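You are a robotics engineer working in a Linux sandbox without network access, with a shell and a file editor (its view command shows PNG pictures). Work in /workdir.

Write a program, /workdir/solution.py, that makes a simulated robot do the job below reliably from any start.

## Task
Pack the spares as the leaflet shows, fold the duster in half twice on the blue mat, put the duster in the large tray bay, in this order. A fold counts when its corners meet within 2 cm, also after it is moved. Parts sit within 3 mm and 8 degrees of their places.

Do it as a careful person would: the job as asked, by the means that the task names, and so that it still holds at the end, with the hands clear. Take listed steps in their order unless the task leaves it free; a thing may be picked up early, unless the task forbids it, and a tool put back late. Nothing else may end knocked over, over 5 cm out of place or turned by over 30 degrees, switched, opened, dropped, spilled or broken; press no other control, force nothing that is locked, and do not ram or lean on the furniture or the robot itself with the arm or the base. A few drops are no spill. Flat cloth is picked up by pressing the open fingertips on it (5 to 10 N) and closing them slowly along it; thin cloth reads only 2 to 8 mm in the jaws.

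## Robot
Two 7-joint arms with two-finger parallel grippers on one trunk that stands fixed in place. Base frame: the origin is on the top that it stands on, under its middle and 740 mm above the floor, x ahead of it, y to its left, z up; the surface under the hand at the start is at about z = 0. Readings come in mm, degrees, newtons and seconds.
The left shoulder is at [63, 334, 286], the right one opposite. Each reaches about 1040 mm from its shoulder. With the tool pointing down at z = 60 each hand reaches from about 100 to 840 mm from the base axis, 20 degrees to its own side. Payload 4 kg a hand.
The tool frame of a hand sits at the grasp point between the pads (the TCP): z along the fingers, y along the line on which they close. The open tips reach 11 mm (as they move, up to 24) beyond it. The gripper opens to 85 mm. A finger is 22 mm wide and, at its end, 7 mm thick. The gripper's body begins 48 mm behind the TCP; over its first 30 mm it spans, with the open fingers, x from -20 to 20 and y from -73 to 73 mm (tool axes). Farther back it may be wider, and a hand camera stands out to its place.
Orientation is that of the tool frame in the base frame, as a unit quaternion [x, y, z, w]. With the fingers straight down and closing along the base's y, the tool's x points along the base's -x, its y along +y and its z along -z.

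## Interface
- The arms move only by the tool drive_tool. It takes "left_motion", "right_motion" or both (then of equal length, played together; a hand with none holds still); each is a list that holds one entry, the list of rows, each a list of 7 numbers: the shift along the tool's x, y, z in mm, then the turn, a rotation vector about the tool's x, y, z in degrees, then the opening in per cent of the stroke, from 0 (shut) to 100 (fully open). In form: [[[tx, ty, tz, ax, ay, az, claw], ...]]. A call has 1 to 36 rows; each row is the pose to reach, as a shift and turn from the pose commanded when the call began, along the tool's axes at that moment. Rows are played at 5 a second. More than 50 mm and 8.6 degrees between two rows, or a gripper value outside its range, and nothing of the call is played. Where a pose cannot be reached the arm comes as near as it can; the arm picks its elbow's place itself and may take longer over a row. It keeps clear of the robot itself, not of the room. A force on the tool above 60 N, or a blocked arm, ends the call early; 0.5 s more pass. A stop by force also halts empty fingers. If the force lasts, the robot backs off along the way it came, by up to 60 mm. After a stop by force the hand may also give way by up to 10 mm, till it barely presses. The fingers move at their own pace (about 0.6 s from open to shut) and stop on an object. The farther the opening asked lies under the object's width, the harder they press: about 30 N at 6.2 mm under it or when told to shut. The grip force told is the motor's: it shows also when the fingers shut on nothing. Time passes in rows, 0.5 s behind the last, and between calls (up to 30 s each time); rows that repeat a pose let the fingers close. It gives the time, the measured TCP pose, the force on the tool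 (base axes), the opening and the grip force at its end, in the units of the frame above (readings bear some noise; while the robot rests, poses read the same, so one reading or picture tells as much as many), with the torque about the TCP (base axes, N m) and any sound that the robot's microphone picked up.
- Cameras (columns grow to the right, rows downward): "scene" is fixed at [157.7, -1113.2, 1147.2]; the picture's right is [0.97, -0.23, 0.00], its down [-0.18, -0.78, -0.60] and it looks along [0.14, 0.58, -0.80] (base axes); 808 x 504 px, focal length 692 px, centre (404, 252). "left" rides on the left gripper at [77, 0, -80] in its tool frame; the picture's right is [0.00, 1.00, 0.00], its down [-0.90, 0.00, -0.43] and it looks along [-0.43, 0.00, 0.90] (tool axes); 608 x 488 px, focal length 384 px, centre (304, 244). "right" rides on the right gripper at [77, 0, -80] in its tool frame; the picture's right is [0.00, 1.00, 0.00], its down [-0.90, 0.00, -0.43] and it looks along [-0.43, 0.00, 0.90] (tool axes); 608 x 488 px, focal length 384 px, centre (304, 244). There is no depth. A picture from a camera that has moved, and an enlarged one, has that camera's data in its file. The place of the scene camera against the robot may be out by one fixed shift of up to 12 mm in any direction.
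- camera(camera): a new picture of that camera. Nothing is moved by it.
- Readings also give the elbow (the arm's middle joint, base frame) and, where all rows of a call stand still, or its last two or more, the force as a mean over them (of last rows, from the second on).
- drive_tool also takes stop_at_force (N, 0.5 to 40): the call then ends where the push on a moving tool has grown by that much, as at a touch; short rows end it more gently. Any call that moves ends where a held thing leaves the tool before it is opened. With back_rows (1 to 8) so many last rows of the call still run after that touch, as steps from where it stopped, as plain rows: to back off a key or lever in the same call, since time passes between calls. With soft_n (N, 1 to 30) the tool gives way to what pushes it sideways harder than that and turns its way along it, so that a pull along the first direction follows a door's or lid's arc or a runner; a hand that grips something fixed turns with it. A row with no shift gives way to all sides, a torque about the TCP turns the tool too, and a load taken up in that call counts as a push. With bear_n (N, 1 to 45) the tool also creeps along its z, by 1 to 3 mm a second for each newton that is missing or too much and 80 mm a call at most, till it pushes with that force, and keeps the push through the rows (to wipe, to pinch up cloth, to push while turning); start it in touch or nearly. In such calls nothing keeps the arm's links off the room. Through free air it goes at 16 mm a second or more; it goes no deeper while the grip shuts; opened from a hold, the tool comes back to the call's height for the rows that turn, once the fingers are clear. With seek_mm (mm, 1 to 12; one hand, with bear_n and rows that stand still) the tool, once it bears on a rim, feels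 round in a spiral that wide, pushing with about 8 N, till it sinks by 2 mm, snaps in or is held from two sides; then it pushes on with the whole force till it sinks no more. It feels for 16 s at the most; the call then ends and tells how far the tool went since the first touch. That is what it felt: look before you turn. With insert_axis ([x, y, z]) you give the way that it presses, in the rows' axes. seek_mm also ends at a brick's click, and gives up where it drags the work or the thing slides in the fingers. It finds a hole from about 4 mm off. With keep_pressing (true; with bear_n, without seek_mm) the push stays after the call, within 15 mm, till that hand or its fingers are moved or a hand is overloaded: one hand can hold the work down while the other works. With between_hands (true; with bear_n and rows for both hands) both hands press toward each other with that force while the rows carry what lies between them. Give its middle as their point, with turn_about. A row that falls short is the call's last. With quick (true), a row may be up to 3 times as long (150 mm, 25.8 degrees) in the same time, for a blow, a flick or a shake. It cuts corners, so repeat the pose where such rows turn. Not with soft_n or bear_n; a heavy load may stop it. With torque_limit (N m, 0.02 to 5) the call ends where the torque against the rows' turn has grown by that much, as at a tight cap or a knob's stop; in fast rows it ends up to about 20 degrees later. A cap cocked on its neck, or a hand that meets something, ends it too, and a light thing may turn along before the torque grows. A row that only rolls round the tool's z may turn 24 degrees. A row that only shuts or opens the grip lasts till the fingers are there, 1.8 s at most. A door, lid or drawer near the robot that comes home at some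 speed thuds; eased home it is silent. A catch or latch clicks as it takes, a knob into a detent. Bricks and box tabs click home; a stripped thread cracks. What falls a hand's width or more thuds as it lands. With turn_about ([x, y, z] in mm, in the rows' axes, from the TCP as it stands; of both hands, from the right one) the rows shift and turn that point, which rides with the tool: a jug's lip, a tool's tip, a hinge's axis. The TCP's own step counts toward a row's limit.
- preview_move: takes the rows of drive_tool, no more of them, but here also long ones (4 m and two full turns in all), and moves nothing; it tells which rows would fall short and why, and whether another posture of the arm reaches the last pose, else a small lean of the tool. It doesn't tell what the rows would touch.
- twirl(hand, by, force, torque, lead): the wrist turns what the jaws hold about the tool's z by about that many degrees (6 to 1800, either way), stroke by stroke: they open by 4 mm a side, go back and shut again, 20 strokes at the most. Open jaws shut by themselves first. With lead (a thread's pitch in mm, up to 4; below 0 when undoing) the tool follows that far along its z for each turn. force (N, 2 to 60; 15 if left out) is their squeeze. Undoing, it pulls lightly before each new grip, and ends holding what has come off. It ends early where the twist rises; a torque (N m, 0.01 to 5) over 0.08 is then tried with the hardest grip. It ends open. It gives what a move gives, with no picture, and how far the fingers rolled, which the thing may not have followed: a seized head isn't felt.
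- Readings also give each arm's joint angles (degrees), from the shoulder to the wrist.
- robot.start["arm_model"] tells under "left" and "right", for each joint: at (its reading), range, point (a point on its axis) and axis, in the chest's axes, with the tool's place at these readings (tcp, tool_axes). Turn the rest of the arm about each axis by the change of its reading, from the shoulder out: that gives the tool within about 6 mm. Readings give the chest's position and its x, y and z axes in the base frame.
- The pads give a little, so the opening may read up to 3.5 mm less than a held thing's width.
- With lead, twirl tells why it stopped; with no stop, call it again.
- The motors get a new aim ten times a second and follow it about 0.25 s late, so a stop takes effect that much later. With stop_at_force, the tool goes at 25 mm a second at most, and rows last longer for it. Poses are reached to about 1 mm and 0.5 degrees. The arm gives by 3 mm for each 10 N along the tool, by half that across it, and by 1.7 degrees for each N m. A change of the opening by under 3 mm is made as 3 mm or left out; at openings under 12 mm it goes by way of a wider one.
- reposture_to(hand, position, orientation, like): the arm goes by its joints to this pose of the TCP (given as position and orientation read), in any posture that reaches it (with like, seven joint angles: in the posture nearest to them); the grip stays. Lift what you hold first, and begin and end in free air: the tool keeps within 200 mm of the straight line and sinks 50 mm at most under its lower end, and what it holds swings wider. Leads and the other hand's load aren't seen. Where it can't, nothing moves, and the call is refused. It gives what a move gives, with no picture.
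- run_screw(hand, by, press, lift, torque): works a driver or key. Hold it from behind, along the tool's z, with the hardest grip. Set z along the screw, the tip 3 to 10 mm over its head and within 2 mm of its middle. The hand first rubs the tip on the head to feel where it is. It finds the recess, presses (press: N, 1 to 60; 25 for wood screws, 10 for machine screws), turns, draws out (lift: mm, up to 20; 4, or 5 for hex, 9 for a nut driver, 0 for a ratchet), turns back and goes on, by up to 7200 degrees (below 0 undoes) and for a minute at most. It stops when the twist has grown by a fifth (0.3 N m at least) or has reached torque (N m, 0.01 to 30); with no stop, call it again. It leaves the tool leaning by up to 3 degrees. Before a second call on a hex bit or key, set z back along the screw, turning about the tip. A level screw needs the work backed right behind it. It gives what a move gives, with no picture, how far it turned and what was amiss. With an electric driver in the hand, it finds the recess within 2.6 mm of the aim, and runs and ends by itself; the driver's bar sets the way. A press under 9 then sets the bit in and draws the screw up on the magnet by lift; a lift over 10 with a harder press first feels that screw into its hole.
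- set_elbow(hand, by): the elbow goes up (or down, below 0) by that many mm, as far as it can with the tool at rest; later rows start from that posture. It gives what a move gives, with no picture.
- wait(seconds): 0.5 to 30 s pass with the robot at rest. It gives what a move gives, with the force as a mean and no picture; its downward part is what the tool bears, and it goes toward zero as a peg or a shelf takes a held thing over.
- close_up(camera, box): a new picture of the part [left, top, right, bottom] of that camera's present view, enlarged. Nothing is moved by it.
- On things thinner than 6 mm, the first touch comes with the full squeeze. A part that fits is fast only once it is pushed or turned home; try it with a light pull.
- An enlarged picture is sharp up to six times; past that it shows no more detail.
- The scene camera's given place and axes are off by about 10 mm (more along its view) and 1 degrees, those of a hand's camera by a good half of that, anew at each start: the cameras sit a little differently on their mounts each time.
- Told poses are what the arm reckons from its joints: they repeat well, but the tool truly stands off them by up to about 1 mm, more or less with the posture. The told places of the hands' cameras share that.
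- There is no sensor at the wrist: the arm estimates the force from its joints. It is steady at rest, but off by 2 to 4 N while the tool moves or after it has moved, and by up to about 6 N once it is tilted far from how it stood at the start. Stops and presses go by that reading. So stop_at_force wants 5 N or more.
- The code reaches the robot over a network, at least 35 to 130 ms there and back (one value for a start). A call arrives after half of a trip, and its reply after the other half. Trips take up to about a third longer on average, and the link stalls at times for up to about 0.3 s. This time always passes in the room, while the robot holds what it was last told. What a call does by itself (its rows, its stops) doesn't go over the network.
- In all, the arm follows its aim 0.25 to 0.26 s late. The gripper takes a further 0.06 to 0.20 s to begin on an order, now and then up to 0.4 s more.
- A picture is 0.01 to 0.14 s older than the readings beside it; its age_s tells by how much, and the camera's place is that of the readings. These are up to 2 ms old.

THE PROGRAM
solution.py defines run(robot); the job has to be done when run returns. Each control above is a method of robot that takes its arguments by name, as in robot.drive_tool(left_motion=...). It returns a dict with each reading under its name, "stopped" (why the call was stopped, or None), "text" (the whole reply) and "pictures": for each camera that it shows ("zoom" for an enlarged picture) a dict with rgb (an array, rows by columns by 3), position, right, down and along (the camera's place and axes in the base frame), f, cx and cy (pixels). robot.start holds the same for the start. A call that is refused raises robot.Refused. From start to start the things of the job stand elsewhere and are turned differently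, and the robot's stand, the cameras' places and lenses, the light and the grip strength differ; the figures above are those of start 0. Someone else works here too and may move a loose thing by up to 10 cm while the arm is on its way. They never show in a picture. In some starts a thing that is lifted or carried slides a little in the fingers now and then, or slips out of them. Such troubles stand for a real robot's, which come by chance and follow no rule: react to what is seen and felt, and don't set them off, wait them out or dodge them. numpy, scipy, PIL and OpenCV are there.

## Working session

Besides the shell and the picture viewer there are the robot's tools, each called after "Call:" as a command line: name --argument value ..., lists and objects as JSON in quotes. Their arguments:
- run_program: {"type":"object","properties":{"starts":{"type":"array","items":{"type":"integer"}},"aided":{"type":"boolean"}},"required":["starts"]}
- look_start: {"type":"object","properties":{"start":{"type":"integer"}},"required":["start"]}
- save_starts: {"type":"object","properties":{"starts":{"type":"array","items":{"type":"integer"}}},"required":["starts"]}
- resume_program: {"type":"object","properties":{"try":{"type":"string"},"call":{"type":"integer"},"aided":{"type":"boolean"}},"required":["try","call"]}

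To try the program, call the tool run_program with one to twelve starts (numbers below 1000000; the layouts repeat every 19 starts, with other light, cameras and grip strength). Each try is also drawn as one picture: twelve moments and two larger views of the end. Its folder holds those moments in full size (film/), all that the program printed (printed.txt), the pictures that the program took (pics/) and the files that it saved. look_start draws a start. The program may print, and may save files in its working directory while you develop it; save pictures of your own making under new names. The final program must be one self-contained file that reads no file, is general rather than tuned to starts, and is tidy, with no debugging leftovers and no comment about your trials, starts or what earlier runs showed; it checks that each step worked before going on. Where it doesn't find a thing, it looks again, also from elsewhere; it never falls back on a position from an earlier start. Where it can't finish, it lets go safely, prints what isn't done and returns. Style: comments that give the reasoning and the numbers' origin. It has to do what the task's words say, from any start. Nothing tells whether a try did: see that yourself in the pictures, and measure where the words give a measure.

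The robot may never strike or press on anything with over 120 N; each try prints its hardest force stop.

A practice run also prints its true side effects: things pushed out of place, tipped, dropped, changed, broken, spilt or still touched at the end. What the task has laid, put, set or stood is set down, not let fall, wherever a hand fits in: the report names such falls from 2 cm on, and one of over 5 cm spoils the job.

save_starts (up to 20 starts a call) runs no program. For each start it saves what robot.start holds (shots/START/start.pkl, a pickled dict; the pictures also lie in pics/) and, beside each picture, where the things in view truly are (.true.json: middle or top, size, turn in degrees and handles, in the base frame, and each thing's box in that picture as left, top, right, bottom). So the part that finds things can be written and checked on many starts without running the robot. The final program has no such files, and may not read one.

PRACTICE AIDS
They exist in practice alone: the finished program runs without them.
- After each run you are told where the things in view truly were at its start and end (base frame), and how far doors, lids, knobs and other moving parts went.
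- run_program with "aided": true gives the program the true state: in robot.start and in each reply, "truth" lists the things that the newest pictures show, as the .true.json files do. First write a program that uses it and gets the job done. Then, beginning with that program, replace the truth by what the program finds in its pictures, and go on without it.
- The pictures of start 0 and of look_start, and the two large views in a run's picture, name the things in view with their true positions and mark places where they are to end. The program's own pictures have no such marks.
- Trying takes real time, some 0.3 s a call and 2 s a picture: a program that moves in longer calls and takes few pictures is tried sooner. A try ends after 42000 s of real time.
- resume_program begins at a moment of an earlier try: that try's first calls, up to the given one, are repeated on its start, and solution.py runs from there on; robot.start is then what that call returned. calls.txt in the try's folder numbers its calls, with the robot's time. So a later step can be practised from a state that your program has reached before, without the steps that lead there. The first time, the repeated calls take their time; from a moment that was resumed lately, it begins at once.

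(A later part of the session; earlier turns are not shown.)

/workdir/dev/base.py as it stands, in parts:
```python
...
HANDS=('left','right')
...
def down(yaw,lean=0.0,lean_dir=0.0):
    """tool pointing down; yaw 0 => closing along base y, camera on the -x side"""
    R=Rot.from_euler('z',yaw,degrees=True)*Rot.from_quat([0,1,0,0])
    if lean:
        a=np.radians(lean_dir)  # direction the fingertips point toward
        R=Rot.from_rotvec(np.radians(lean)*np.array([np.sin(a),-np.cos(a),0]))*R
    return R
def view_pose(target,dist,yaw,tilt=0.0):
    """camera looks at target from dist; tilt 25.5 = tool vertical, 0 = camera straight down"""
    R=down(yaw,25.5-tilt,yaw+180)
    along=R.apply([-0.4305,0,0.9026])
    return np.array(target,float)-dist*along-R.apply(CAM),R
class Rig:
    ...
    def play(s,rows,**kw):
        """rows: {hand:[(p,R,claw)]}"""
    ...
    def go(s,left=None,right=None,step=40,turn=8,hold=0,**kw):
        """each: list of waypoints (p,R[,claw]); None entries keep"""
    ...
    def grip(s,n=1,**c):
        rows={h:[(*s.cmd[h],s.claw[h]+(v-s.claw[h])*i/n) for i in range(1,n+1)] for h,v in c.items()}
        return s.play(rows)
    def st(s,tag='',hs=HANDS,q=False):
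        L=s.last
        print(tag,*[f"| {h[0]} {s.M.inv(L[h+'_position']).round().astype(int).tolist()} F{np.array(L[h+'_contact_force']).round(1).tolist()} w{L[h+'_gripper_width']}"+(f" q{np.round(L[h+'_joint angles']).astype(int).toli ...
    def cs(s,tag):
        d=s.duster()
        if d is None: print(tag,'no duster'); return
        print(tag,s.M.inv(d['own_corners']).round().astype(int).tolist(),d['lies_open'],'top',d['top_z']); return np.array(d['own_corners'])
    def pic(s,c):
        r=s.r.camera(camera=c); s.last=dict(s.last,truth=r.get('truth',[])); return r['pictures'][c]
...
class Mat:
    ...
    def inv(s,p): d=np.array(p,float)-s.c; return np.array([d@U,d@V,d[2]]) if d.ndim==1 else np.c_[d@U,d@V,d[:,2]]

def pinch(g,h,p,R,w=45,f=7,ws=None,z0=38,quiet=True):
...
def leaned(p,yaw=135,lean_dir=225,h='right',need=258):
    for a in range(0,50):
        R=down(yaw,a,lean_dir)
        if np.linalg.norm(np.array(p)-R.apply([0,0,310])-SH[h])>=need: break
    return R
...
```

View /workdir/tmp/a.png

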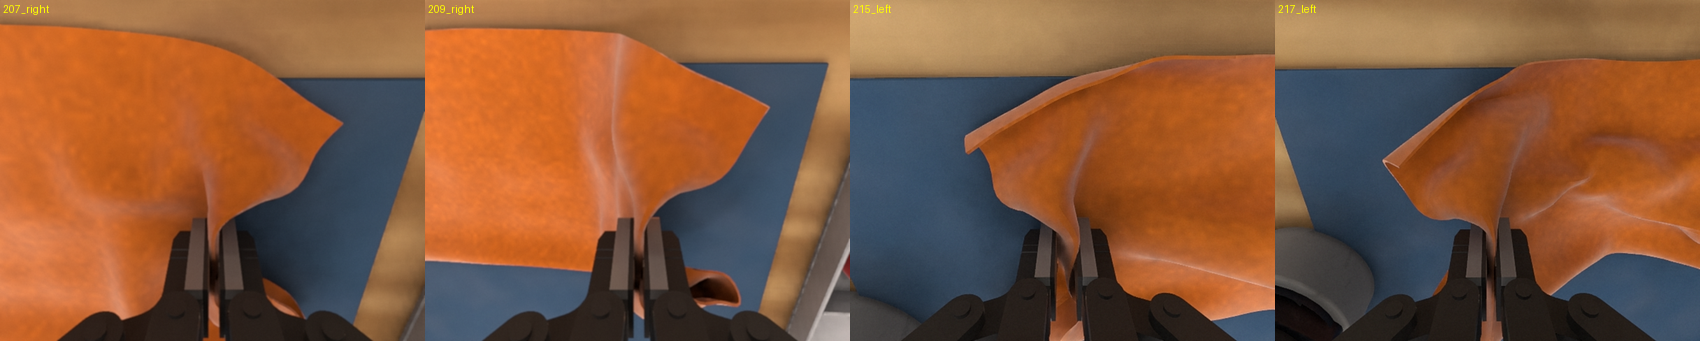

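```bash
cd /workdir; ls; cat dev/base.py
```

```text
dev
pics
runs
shots
solution.py
start0
tmp
import numpy as np, time, pickle, json
from scipy.spatial.transform import Rotation as Rot, Slerp
HANDS=('left','right')
np.set_printoptions(precision=1,suppress=True,linewidth=160)
CAM=np.array([77.,0,-80])
def down(yaw,lean=0.0,lean_dir=0.0):
    """tool pointing down; yaw 0 => closing along base y, camera on the -x side"""
    R=Rot.from_euler('z',yaw,degrees=True)*Rot.from_quat([0,1,0,0])
    if lean:
        a=np.radians(lean_dir)  # direction the fingertips point toward
        R=Rot.from_rotvec(np.radians(lean)*np.array([np.sin(a),-np.cos(a),0]))*R
    return R
def view_pose(target,dist,yaw,tilt=0.0):
    """camera looks at target from dist; tilt 25.5 = tool vertical, 0 = camera straight down"""
    R=down(yaw,25.5-tilt,yaw+180)
    along=R.apply([-0.4305,0,0.9026])
    return np.array(target,float)-dist*along-R.apply(CAM),R
class Rig:
    def __init__(s,robot):
        s.r=robot; s.last=robot.start
        if 'left_position' not in s.last: s.last=robot.wait(seconds=0.5)
        s.cmd={h:s.meas(h) for h in HANDS}
        s.claw={h:(lambda w: 0 if s.last[h+'_grip_force']>8 else min(100,max(0,w/85*100)))(s.last[h+'_gripper_width']) for h in HANDS}
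    def meas(s,h):
        return np.array(s.last[h+'_position'],float),Rot.from_quat(s.last[h+'_orientation'])
    def rel(s,h,p,R,claw):
        p0,R0=s.cmd[h]
        return [*map(float,R0.inv().apply(p-p0)),*map(float,(R0.inv()*R).as_rotvec(degrees=True)),float(claw)]
    def preview(s,h,poses):
        return s.r.preview_move(**{h+'_motion':[[s.rel(h,np.array(p,float),R,s.claw[h]) for p,R in poses]]})['text']
    def play(s,rows,**kw):
        """rows: {hand:[(p,R,claw)]}"""
        n=len(next(iter(rows.values())))
        for i in range(0,n,36):
            a={h+'_motion':[[s.rel(h,*x) for x in v[i:i+36]]] for h,v in rows.items()}
            s.last=s.r.drive_tool(**a,**kw)
            for h,v in rows.items():
                p,R,c=v[i:i+36][-1]; s.cmd[h]=(np.array(p,float),R); s.claw[h]=c
            extra=[k for k in s.last if not k.startswith(('left_','right_','chest','time_s','text','truth','pictures','stopped','left joints allow','right joints allow'))]
            if (s.last['stopped'] and 'as was asked' not in s.last['stopped']) or extra: print('  STOP',str(s.last['stopped'])[:70],[str(s.last[k])[:90] for k in extra])
            if s.last['stopped'] or 'bear_n' in kw:
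                for h in rows: s.cmd[h]=s.meas(h)
                if s.last['stopped']: return False
            for h in rows:
                e=np.linalg.norm(s.meas(h)[0]-s.cmd[h][0])
                if e>6: print('  OFF',h,round(e,1),s.meas(h)[0],s.cmd[h][0])
                if e>1.5 and np.linalg.norm(s.last[h+'_contact_force'])<4: s.cmd[h]=(s.meas(h)[0],s.cmd[h][1])
        return True
    def go(s,left=None,right=None,step=40,turn=8,hold=0,**kw):
        """each: list of waypoints (p,R[,claw]); None entries keep"""
        W={h:w for h,w in (('left',left),('right',right)) if w is not None}
        W={h:(w if isinstance(w,list) else [w]) for h,w in W.items()}
        cur={h:(*s.cmd[h],s.claw[h]) for h in W}; rows={h:[] for h in W}
        for k in range(len(next(iter(W.values())))):
            nx={}
            for h in W:
                w=W[h][k]
                nx[h]=(cur[h][0] if w[0] is None else np.array(w[0],float),cur[h][1] if len(w)<2 or w[1] is None else w[1],cur[h][2] if len(w)<3 else w[2])
            n=max(1,*[int(np.ceil(max(np.linalg.norm(nx[h][0]-cur[h][0])/step,np.degrees((cur[h][1].inv()*nx[h][1]).magnitude())/turn))) for h in W])
            for h in W:
                rv=(cur[h][1].inv()*nx[h][1]).as_rotvec()
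                for i in range(1,n+1):
                    t=i/n; rows[h].append((cur[h][0]+t*(nx[h][0]-cur[h][0]),cur[h][1]*Rot.from_rotvec(rv*t),nx[h][2]))
            cur=nx
        for h in W: rows[h]+=[rows[h][-1]]*hold
        return s.play(rows,**kw)
    def grip(s,n=1,**c):
        rows={h:[(*s.cmd[h],s.claw[h]+(v-s.claw[h])*i/n) for i in range(1,n+1)] for h,v in c.items()}
        return s.play(rows)
    def st(s,tag='',hs=HANDS,q=False):
        L=s.last
        print(tag,*[f"| {h[0]} {s.M.inv(L[h+'_position']).round().astype(int).tolist()} F{np.array(L[h+'_contact_force']).round(1).tolist()} w{L[h+'_gripper_width']}"+(f" q{np.round(L[h+'_joint angles']).astype(int).tolist()}" if q else '') for h in hs])
    def cs(s,tag):
        d=s.duster()
        if d is None: print(tag,'no duster'); return
        print(tag,s.M.inv(d['own_corners']).round().astype(int).tolist(),d['lies_open'],'top',d['top_z']); return np.array(d['own_corners'])
    def pic(s,c):
        r=s.r.camera(camera=c); s.last=dict(s.last,truth=r.get('truth',[])); return r['pictures'][c]
    def duster(s):
        for t in s.last.get('truth',[]):
            if t['name']=='duster': return t
U=np.array([.7071,-.7071,0]);V=np.array([.7071,.7071,0])
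class Mat:
    def __init__(s,c): s.c=np.array([c[0],c[1],0.])
    def __call__(s,u,v,z=0): return s.c+u*U+v*V+np.array([0,0,z])
    def inv(s,p): d=np.array(p,float)-s.c; return np.array([d@U,d@V,d[2]]) if d.ndim==1 else np.c_[d@U,d@V,d[:,2]]

def pinch(g,h,p,R,w=45,f=7,ws=None,z0=38,quiet=True):
    g.go(**{h:[((p[0],p[1],max(60,min(90,g.cmd[h][0][2]))),R,w/.85),((p[0],p[1],z0),R)]})
    g.go(**{h:((p[0],p[1],z0-22),R)},step=3,stop_at_force=5); zt=g.meas(h)[0][2]
    p0=g.cmd[h][0]; c=g.claw[h]
    if ws is None: ws=list(np.arange(w-4,12.5,-4))
    t=g.last['time_s']
    g.play({h:[(p0,R,c)]*2+[(p0,R,x/.85) for x in ws]+[(p0,R,0)]*2},bear_n=f)
    g.cmd[h]=(g.cmd[h][0],R)
    return f"zt{zt} z{g.meas(h)[0][2]} F{g.last[h+'_contact_force'][2]} w{g.last[h+'_gripper_width']} dt{g.last['time_s']-t:.1f}"
def tilt(R,ax,deg): return R*Rot.from_euler(ax,deg,degrees=True)
SH={'left':np.array([60,330,286.]),'right':np.array([60,-330,286.])}
def leaned(p,yaw=135,lean_dir=225,h='right',need=258):
    for a in range(0,50):
        R=down(yaw,a,lean_dir)
        if np.linalg.norm(np.array(p)-R.apply([0,0,310])-SH[h])>=need: break
    return R
def stroke(g,h,p,d,R,f=3,claw=0,step=4,depth=None):
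    g.go(**{h:[((p[0],p[1],70),R,claw),((p[0],p[1],46),R)]})
    g.go(**{h:((p[0],p[1],22),R)},step=3,stop_at_force=5); zt=g.meas(h)[0][2]
    p0=g.cmd[h][0].copy(); n=max(1,int(np.linalg.norm(d)/step))
    if depth is None:
        g.play({h:[(p0,R,claw)]*2+[(p0+d*i/n,R,claw) for i in range(1,n+1)]+[(p0+d,R,claw)]},bear_n=f)
    else:
        p0[2]=depth
        g.play({h:[(p0,R,claw)]*2+[(p0+d*i/n,R,claw) for i in range(1,n+1)]+[(p0+d,R,claw)]})
    s=f"zt{zt} z{g.meas(h)[0][2]} F{g.last[h+'_contact_force']}"
    g.go(**{h:(g.cmd[h][0]+[0,0,40],R)},step=15)
    return s
def sweep(g,h,a,b,R,z,claw=0,step=8):
    g.go(**{h:[((a[0],a[1],70),R,claw),((a[0],a[1],z+8),R)]},step=30)
    g.go(**{h:[((a[0],a[1],z),R),((b[0],b[1],z),R),((b[0],b[1],z+16),R)]},step=step)
    g.go(**{h:((b[0],b[1],80),R)})
def drag2(g,ps,ds,Rs,f=2,step=4):
    hs=list(ps)
    g.go(**{h:[((ps[h][0],ps[h][1],70),Rs[h],0),((ps[h][0],ps[h][1],42),Rs[h])] for h in hs})
    for h in hs: g.go(**{h:((ps[h][0],ps[h][1],22),Rs[h])},step=3,stop_at_force=5)
    n=max(1,int(max(np.linalg.norm(ds[h]) for h in hs)/step))
    g.play({h:[(g.cmd[h][0]+ds[h]*min(n,max(0,i))/n,Rs[h],0) for i in range(-1,n+2)] for h in hs},bear_n=f)
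    g.go(**{h:(g.cmd[h][0]+[0,0,40],Rs[h]) for h in hs},step=15)
def shove(g,h,hem,inw,yaw,w=45,inside=28,roll=5,f=7,lean=0,still=1.0):
    """inner finger's pad lands `inside` from the hem and stays; outer finger shoves the hem"""
    ax=np.cross([0,0,1],inw)   # rotation about ax by -roll lifts the inner side
    R=Rot.from_rotvec(-ax*np.radians(roll))*down(yaw,lean,yaw)
    tip=R.apply([0,0,22]); tip[2]=0
    p=np.array(hem,float)+inw*(inside-w/2)-tip
    g.go(**{h:[((p[0],p[1],70),R,w/.85),((p[0],p[1],42),R)]})
    g.go(**{h:((p[0],p[1],20),R)},step=3,stop_at_force=5); zt=g.meas(h)[0][2]
    p0=g.cmd[h][0]; t=g.last['time_s']
    ws=[w,w]+list(np.arange(w-4,12.5,-4))+[0,0,0]
    g.play({h:[(p0+inw*still*(w-max(x,8))/2,R,x/.85) for x in ws]},bear_n=f)
    g.cmd[h]=(g.cmd[h][0],R)
    return f"zt{zt} z{g.meas(h)[0][2]} F{g.last[h+'_contact_force'][2]} w{g.last[h+'_gripper_width']} dt{g.last['time_s']-t:.1f}"
```

```bash
cd /workdir; cat solution.py; ls runs; ls shots/0 shots/0/pics; cat dev/mont.py
```

```text
import sys; sys.path.insert(0,'/workdir/dev')
from base import *
def run(robot):
    g=Rig(robot); M=g.M=Mat((124,-166)); R=down(135)
    g.pic('left'); C=g.cs('start')
    g.go(left=view_pose(M(-100,300),400,135,0))
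    g.go(right=(M(160,130,120),down(225)))
    c=(C[0]+C[3])/2
    print(shove(g,'right',c-V*62,-U,225,w=62,inside=52,roll=3)); g.cs('pinched'); g.pic('right')
    g.go(right=(g.cmd['right'][0]+[0,0,60]-U*20,None),step=12); g.cs('lifted'); g.st(hs=['right']); g.pic('right')
    g.go(right=(M(300,100,300),R)) if 0 else None
    g.go(left=(M(-100,130,120),down(225)))
    c=(C[1]+C[2])/2
    print(pinch(g,'left',c-V*55+U*30,down(225),w=60,f=9,z0=44)); g.cs('pinched'); g.pic('left')
    g.go(left=(g.cmd['left'][0]+[0,0,60]+U*20,None),step=12); g.cs('lifted'); g.st(hs=['left']); g.pic('left')
002_start13
003_start13
004_start13
005_start13
006_start13
007_start13
008_start13
009_start13
010_start13
011_start13
012_start13
013_start13
014_start13
015_start13
016_start13
017_start13
018_start13
shots/0:
pics
start.pkl

shots/0/pics:
000_left.json
000_left.png
000_left.true.json
000_right.json
000_right.png
000_right.true.json
000_scene.json
000_scene.png
000_scene.true.json
import sys,glob,os
from PIL import Image,ImageDraw
# usage: mont.py out cols scale files...
out,cols,sc=sys.argv[1],int(sys.argv[2]),float(sys.argv[3]); fs=sys.argv[4:]
ims=[Image.open(f).convert('RGB') for f in fs]
w=int(max(i.size[0] for i in ims)*sc);h=int(max(i.size[1] for i in ims)*sc)
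M=Image.new('RGB',(w*cols,h*((len(ims)+cols-1)//cols)))
for j,(i,f) in enumerate(zip(ims,fs)):
    i=i.resize((int(i.size[0]*sc),int(i.size[1]*sc)),Image.LANCZOS); ImageDraw.Draw(i).text((3,3),os.path.basename(f)[:-4],fill=(255,255,0))
    M.paste(i,((j%cols)*w,(j//cols)*h))
M.save(out)
```

View /workdir/start0/pics/000_scene.png

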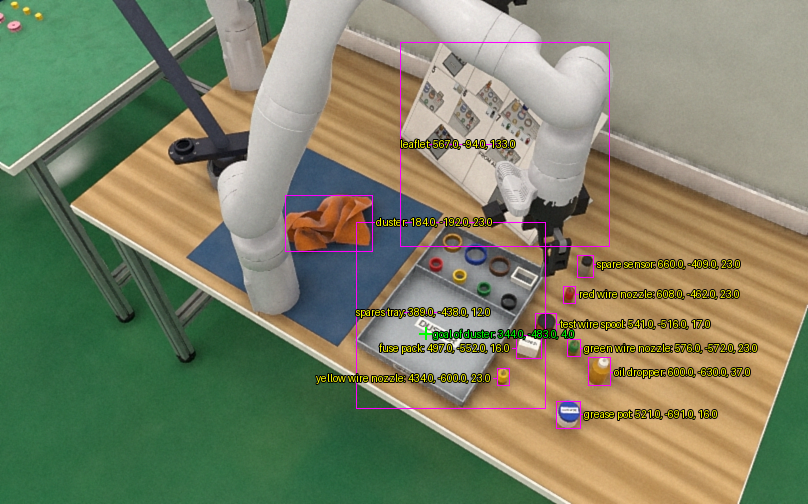

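```bash
cd /workdir; ls runs/018_start13 runs/018_start13/pics runs/018_start13/film; cat runs/018_start13/printed.txt; python3 -c "
import json
d=json.load(open('shots/13/pics/000_scene.true.json'))
for t in (d if isinstance(d,list) else d.get('things',d)): print(t)
"
```

```text
runs/018_start13:
calls.txt
film
film.png
pics
printed.txt
solution.py

runs/018_start13/film:
00_302s.png
01_302s.png
02_320s.png
03_320s.png
04_320s.png
05_320s.png
06_338s.png
07_338s.png
08_338s.png
09_338s.png
10_351s.png
11_351s.png

runs/018_start13/pics:
199_left.json
199_left.png
200_left.json
200_left.png
207_right.json
207_right.png
209_right.json
209_right.png
215_left.json
215_left.png
217_left.json
217_left.png
start [[167, 199, 16], [-105, 192, 19], [-114, 158, 5], [163, 176, 4]] 0.56 top 19.0
zt22.8 z28.2 F7.0 w3.2 dt4.0
pinched [[162, 176, 8], [-104, 192, 19], [-114, 158, 5], [138, 163, 4]] 0.5 top 27.0
lifted [[136, 182, 72], [-104, 192, 19], [-114, 158, 5], [115, 165, 67]] 0.46 top 85.0
 | r [98, 125, 86] F[2.4, -0.1, 1.0] w3.2
zt23.8 z29.0 F9.2 w7.6 dt9.1
pinched [[131, 189, 69], [-110, 167, 20], [-92, 148, 14], [115, 165, 66]] 0.39 top 85.0
lifted [[129, 190, 70], [-91, 164, 82], [-68, 154, 64], [115, 165, 66]] 0.36 top 91.0
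 | l [-59, 120, 86] F[0.2, -0.4, 0.7] w3.6
{'name': 'spares tray', 'centre': [354.0, -403.0, 12.0], 'size': [226.0, 330.0, 24.0], 'yaw': -45.0, 'tilt': 0, 'foot_top_z': [0.0, 24.0], 'box': [275, 222, 566, 406]}
{'name': 'red wire nozzle', 'centre': [559.0, -437.0, 23.0], 'size': [18.0, 18.0, 46.0], 'yaw': -19.0, 'tilt': 0, 'foot_top_z': [0.0, 46.0], 'box': [558, 327, 576, 359]}
{'name': 'yellow wire nozzle', 'centre': [373.0, -596.0, 23.0], 'size': [18.0, 18.0, 46.0], 'yaw': -33.0, 'tilt': 0, 'foot_top_z': [0.0, 46.0], 'box': [380, 387, 396, 421]}
{'name': 'green wire nozzle', 'centre': [507.0, -633.0, 23.0], 'size': [18.0, 18.0, 46.0], 'yaw': -28.0, 'tilt': 0, 'foot_top_z': [0.0, 46.0], 'box': [490, 443, 509, 478]}
{'name': 'spare sensor', 'centre': [578.0, -351.0, 23.0], 'size': [22.0, 22.0, 46.0], 'yaw': -45.0, 'tilt': 0, 'foot_top_z': [0.0, 46.0], 'box': [577, 284, 599, 319]}
{'name': 'oil dropper', 'centre': [514.0, -552.0, 37.0], 'size': [30.0, 30.0, 74.0], 'yaw': -20.0, 'tilt': 0, 'foot_top_z': [0.0, 74.0], 'box': [504, 369, 534, 425]}
{'name': 'grease pot', 'centre': [398.0, -645.0, 16.0], 'size': [36.0, 36.0, 32.0], 'yaw': -48.0, 'tilt': 0, 'foot_top_z': [0.0, 32.0], 'box': [379, 424, 413, 469]}
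{'name': 'test wire spool', 'centre': [493.0, -475.0, 17.0], 'size': [33.0, 33.0, 34.0], 'yaw': -36.0, 'tilt': 0, 'foot_top_z': [0.0, 34.0], 'box': [495, 336, 525, 374]}
{'name': 'fuse pack', 'centre': [449.0, -601.0, 16.0], 'size': [36.0, 22.0, 32.0], 'yaw': -58.0, 'tilt': 0, 'foot_top_z': [0.0, 32.0], 'box': [437, 403, 467, 449]}
{'name': 'duster', 'centre': [148.0, -157.0, 23.0], 'corners': [[221.0, -217.0, 4.0], [239.0, -100.0, 19.0], [70.0, -131.0, 31.0], [51.0, -182.0, 16.0]], 'top_z': 65.0, 'own_corners': [[51.0, -182.0, 16.0], [137.0, -205.0, 5.0], [158.0, -205.0, 18.0], [185.0, -83.0, 4.0]], 'lies_open': 0.24, 'box': [285, 160, 403, 218]}
{'name': 'blue mat', 'top': [124.0, -166.0, 3.0], 'size': [380.0, 380.0], 'yaw': -45.0}
{'name': 'large tray bay', 'top': [309.0, -448.0, 4.0], 'size': [218.0, 196.0], 'yaw': -45.0}
{'name': 'leaflet', 'centre': [603.0, -146.0, 133.0], 'size': [420.0, 193.0, 265.0], 'yaw': -39.0, 'tilt': 0, 'foot_top_z': [0.0, 265.0], 'box': [481, 29, 808, 333]}
```

```bash
cd /workdir; ls runs/015_start13/pics runs/017_start13/pics | grep png; python3 dev/mont.py tmp/m.png 2 1 runs/018_start13/pics/199_left.png runs/018_start13/pics/207_right.png $(ls runs/015_start13/pics/*.png | tail -2)
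```

```text
134_left.png
135_left.png
137_left.png
145_left.png
162_left.png
188_left.png
189_left.png
198_left.png
204_right.png
207_right.png
```

View /workdir/tmp/m.png

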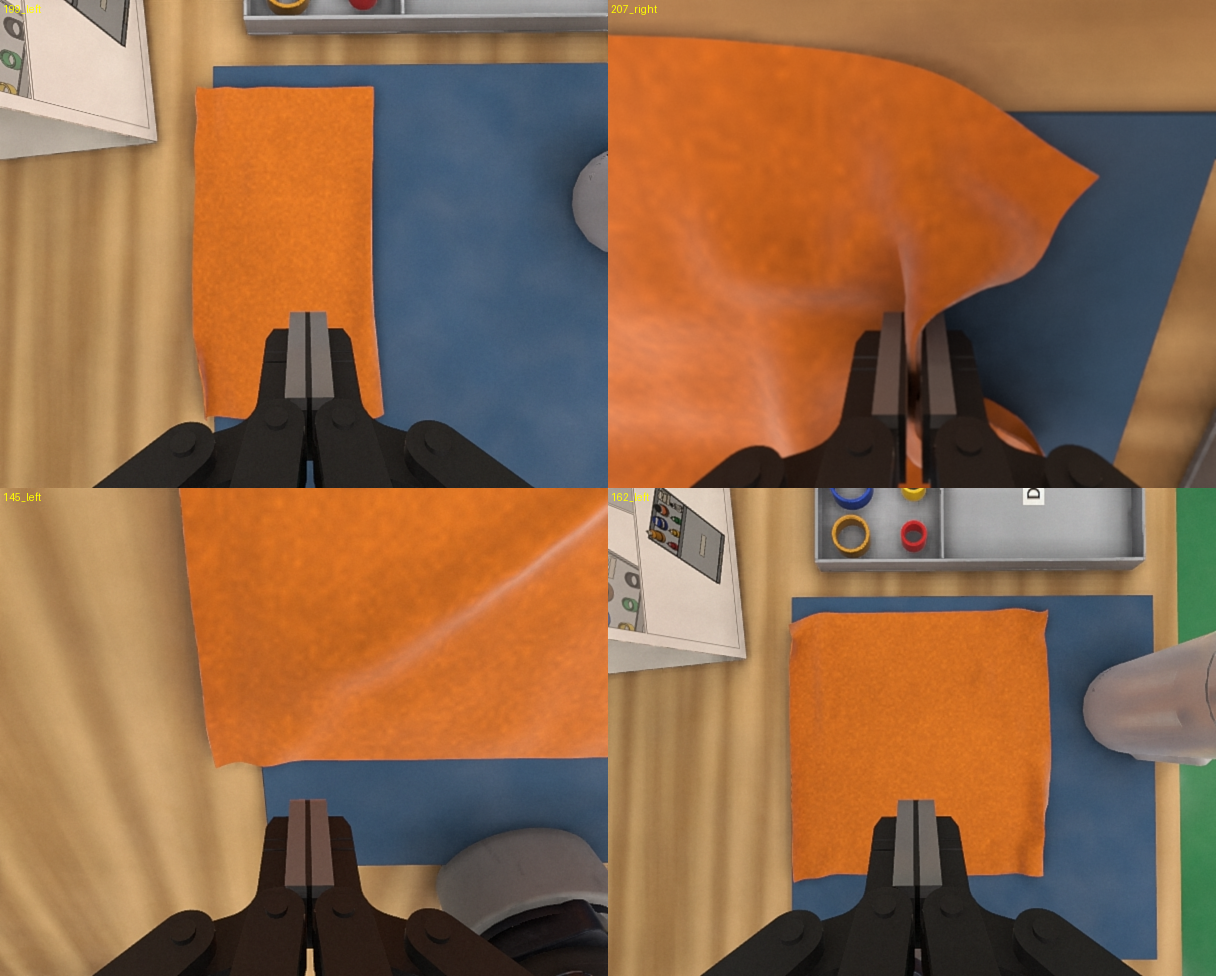

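```bash
cd /workdir; cat > solution.py <<'E'
import sys; sys.path.insert(0,'/workdir/dev')
from base import *
def run(robot):
    g=Rig(robot); M=g.M=Mat((124,-166)); R=down(135)
    g.pic('left'); C=g.cs('start'); g.st()
    m=M.inv(C)
    # order: near+u, near-u, far-u, far+u
    a=(m[0]+m[3])/2; b=(m[1]+m[2])/2
    e=(a-b)/np.linalg.norm(a-b)
    pa=a-e*35; pb=b+e*35
    pa[1]=m[3][1]-135; pb[1]=m[2][1]-135+4
    print(pa,pb)
    Ra=leaned(M(pa[0],pa[1],25),135,135)
    g.go(left=(M(pb[0],pb[1],150),R,45/.85),right=(M(pa[0],pa[1],150),Ra,45/.85))
    tip=Ra.apply([0,0,22]);tip[2]=0
    P={'left':M(pb[0],pb[1],42),'right':M(pa[0],pa[1],42)-tip}; Rs={'left':R,'right':Ra}
    g.go(**{h:(P[h],Rs[h]) for h in HANDS})
    for h in HANDS:
        g.go(**{h:(P[h]-[0,0,22],Rs[h])},step=3,stop_at_force=5)
    ws=[45,45]+list(np.arange(41,12.5,-4))+[0,0]
    g.play({h:[(g.cmd[h][0],Rs[h],x/.85) for x in ws] for h in HANDS},bear_n=7)
    g.st('pinched'); g.cs('pinched')
    g.go(**{h:(g.cmd[h][0]+[0,0,60],Rs[h]) for h in HANDS},step=15); g.cs('lift')
    ua=M.inv(g.cmd['right'][0])[0]; ub=M.inv(g.cmd['left'][0])[0]
    g.go(left=(M(ub,100,190),R),right=(M(ua,100,190),Ra),step=20); g.cs('hang'); g.pic('scene')
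    g.go(left=(M(ub,200,190),R),right=(M(ua,200,190),Ra),step=20); g.cs('far')
    for v,z in [(180,160),(140,125),(100,85),(60,50),(20,36)]:
        g.go(left=(M(ub,v,z),R),right=(M(ua,v,z),leaned(M(ua,v,z),135,135)),step=12); g.cs(f'v{v}')
    g.pic('scene')
    g.grip(3,left=40,right=40); g.cs('open')
    g.go(**{h:(g.cmd[h][0]+[0,0,80],None) for h in HANDS},step=15); g.cs('up')
    g.go(right=(M(300,0,300),R,0),left=(*view_pose(M(30,80),400,135,0),0)); g.pic('left'); g.cs('end'); g.pic('scene')
E
```

```text
(no output)
```

Call:
resume_program --try "015_start13" --call 125 --aided true

```text
start 13: the program ran to its end; ended at 301 s after 21 calls; force stops 0; side effects: none; picture: runs/019_start13/film.png
truly, at the start (base frame, mm): spares tray middle [354.0, -403.0, 12.0], turned -45.0 degrees; red wire nozzle middle [559.0, -437.0, 23.0], turned -19.0 degrees; yellow wire nozzle middle [373.0, -596.0, 23.0], turned -33.0 degrees; green wire nozzle middle [507.0, -633.0, 23.0], turned -28.0 degrees; spare sensor middle [578.0, -351.0, 23.0], turned -45.0 degrees; oil dropper middle [514.0, -552.0, 37.0], turned -20.0 degrees; grease pot middle [398.0, -645.0, 16.0], turned -48.0 degrees; test wire spool middle [493.0, -475.0, 17.0], turned -36.0 degrees; fuse pack middle [449.0, -601.0, 16.0], turned -58.0 degrees; duster middle [148.0, -157.0, 23.0], its own corners [[51.0, -182.0, 16.0], [137.0, -205.0, 5.0], [158.0, -205.0, 18.0], [185.0, -83.0, 4.0]], 24% lying open; blue mat top [124.0, -166.0, 3.0], turned -45.0 degrees; large tray bay top [309.0, -448.0, 4.0], turned -45.0 degrees; leaflet middle [603.0, -146.0, 133.0], turned -39.0 degrees
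truly, at the end (base frame, mm): spares tray middle [354.0, -403.0, 12.0], turned -45.0 degrees; red wire nozzle middle [559.0, -437.0, 23.0], turned -19.0 degrees; yellow wire nozzle middle [373.0, -596.0, 23.0], turned -33.0 degrees; green wire nozzle middle [507.0, -633.0, 23.0], turned -28.0 degrees; spare sensor middle [578.0, -351.0, 23.0], turned -45.0 degrees; oil dropper middle [514.0, -552.0, 37.0], turned -20.0 degrees; grease pot middle [398.0, -645.0, 16.0], turned -48.0 degrees; test wire spool middle [493.0, -475.0, 17.0], turned -36.0 degrees; fuse pack middle [449.0, -601.0, 16.0], turned -58.0 degrees; duster middle [203.0, -141.0, 6.0], its own corners [[343.0, -196.0, 10.0], [153.0, -1.0, 15.0], [153.0, 0.0, 20.0], [331.0, -196.0, 11.0]], 50% lying open; blue mat top [124.0, -166.0, 3.0], turned -45.0 degrees; large tray bay top [309.0, -448.0, 4.0], turned -45.0 degrees; leaflet middle [603.0, -146.0, 133.0], turned -39.0 degrees
start [[173, -77, 7], [-97, -60, 4], [-105, 185, 13], [160, 192, 3]] 0.95 top 17.0
 | l [4, 60, 299] F[0.9, -0.5, -1.6] w0.0 | r [300, 101, 300] F[0.5, 1.3, -0.2] w34.4
[131.5  57.3   5.5] [-66.1  53.6   8. ]
pinched | l [-65, 52, 29] F[-1.4, 0.2, 6.3] w3.6 | r [138, 59, 30] F[3.5, 0.3, 6.4] w2.4
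pinched [[175, -61, 4], [-96, -58, 5], [-104, 165, 14], [163, 168, 4]] 0.83 top 27.0
lift [[174, -40, 4], [-95, -43, 4], [-98, 151, 14], [170, 139, 4]] 0.69 top 86.0
hang [[175, 95, 48], [-97, 104, 51], [-98, 113, 46], [166, 100, 57]] 0.1 top 184.0
far [[173, 207, 47], [-98, 208, 54], [-98, 220, 47], [165, 210, 57]] 0.12 top 183.0
v180 [[179, 190, 26], [-92, 177, 21], [-94, 185, 15], [173, 191, 30]] 0.09 top 160.0
v140 [[177, 162, 6], [-93, 172, 5], [-93, 181, 13], [174, 161, 4]] 0.18 top 126.0
v100 [[176, 158, 13], [-93, 169, 12], [-93, 173, 24], [170, 163, 14]] 0.29 top 88.0
v60 [[179, 155, 12], [-93, 168, 13], [-92, 173, 22], [172, 158, 13]] 0.41 top 48.0
v20 [[176, 134, 10], [-96, 137, 15], [-96, 139, 21], [167, 126, 12]] 0.45 top 33.0
open [[176, 134, 10], [-96, 137, 15], [-97, 138, 19], [168, 125, 11]] 0.49 top 23.0
up [[176, 134, 10], [-96, 137, 15], [-97, 138, 20], [168, 125, 11]] 0.5 top 23.0
end [[176, 134, 10], [-96, 137, 15], [-97, 138, 20], [168, 125, 11]] 0.5 top 23.0
```

```bash
cd /workdir; ls runs/019_start13/pics/*.png; python3 dev/mont.py tmp/m.png 2 0.8 $(ls runs/019_start13/pics/*.png | tail -4)
```

```text
runs/019_start13/pics/157_left.png
runs/019_start13/pics/158_left.png
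runs/019_start13/pics/167_scene.png
runs/019_start13/pics/174_scene.png
runs/019_start13/pics/178_left.png
runs/019_start13/pics/179_scene.png
```

View /workdir/tmp/m.png

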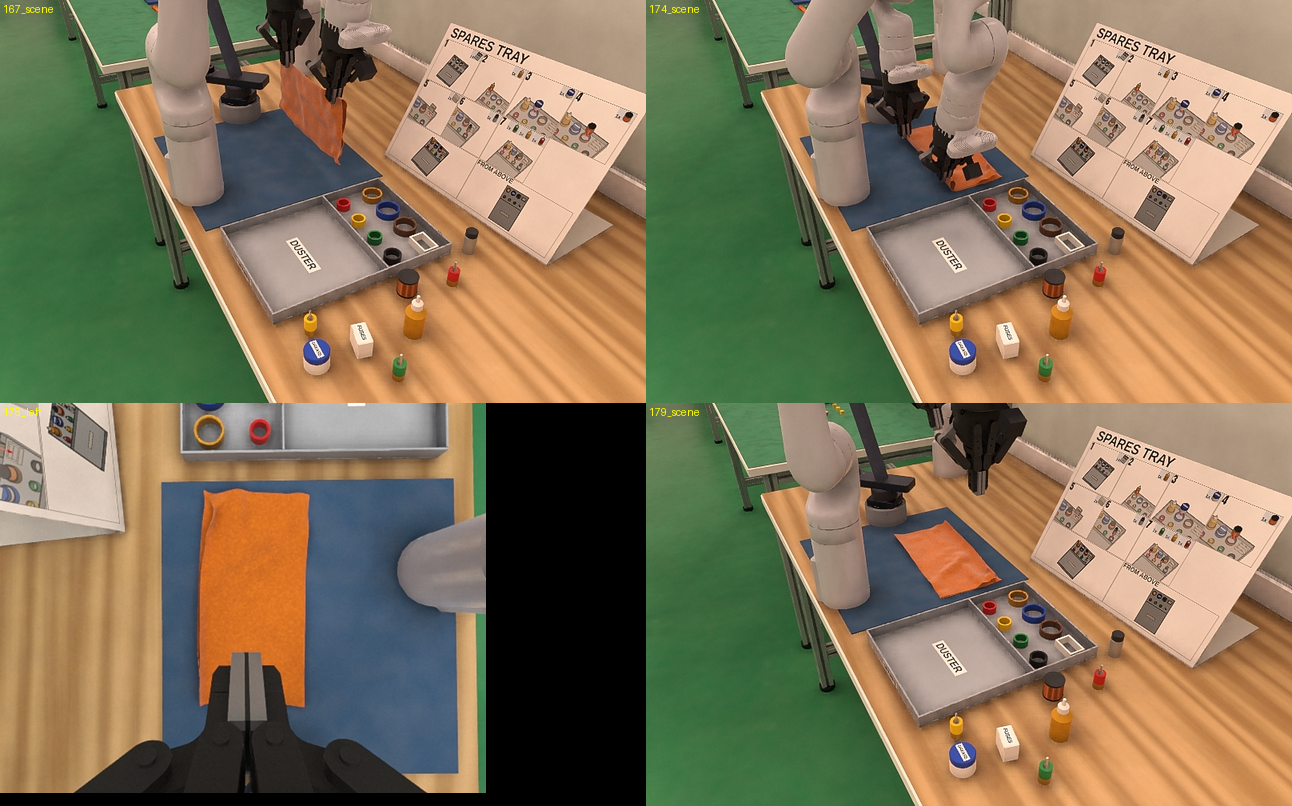

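```bash
cd /workdir
tail -3 runs/019_start13/calls.txt; cat > solution.py <<'E'
import sys; sys.path.insert(0,'/workdir/dev')
from base import *
def run(robot):
    g=Rig(robot); M=g.M=Mat((124,-166)); R=down(225)
    g.pic('left'); C=g.cs('start'); g.st()
    m=M.inv(C)
    uc=m[:,0].mean(); vc=75
    g.go(left=view_pose(M(-100,300),400,135,0))
    Ra=leaned(M(uc,vc,25),225,225)
    g.go(right=(M(uc,vc,150),Ra,60/.85))
    tip=Ra.apply([0,0,22]);tip[2]=0
    print(pinch(g,'right',M(uc,vc)-tip,Ra,w=60,f=9,z0=44)); g.cs('pinched'); g.pic('right')
    g.go(right=(g.cmd['right'][0]+[0,0,60],Ra),step=15); g.cs('lift')
    vc=M.inv(g.cmd['right'][0])[1]
    g.go(right=(M(uc,vc,190),Ra),step=20); g.cs('hang'); g.pic('scene')
    g.go(right=(M(-70,vc,190),Ra),step=20); g.cs('far')
    for u,z in [(-50,160),(-10,125),(30,85),(70,52),(110,38)]:
        g.go(right=(M(u,vc,z),Ra),step=12); g.cs(f'u{u}')
    g.pic('scene')
    g.grip(3,right=40); g.cs('open')
    g.go(right=(g.cmd['right'][0]+[0,0,80],None),step=15); g.cs('up')
    g.go(right=(M(300,0,300),R,0)); g.go(left=(*view_pose(M(30,80),350,135,0),0)); g.pic('left'); g.cs('end'); g.pic('scene')
E
```

```text
144 300.8 s drive_tool
145 300.9 s camera
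146 301.1 s camera
```

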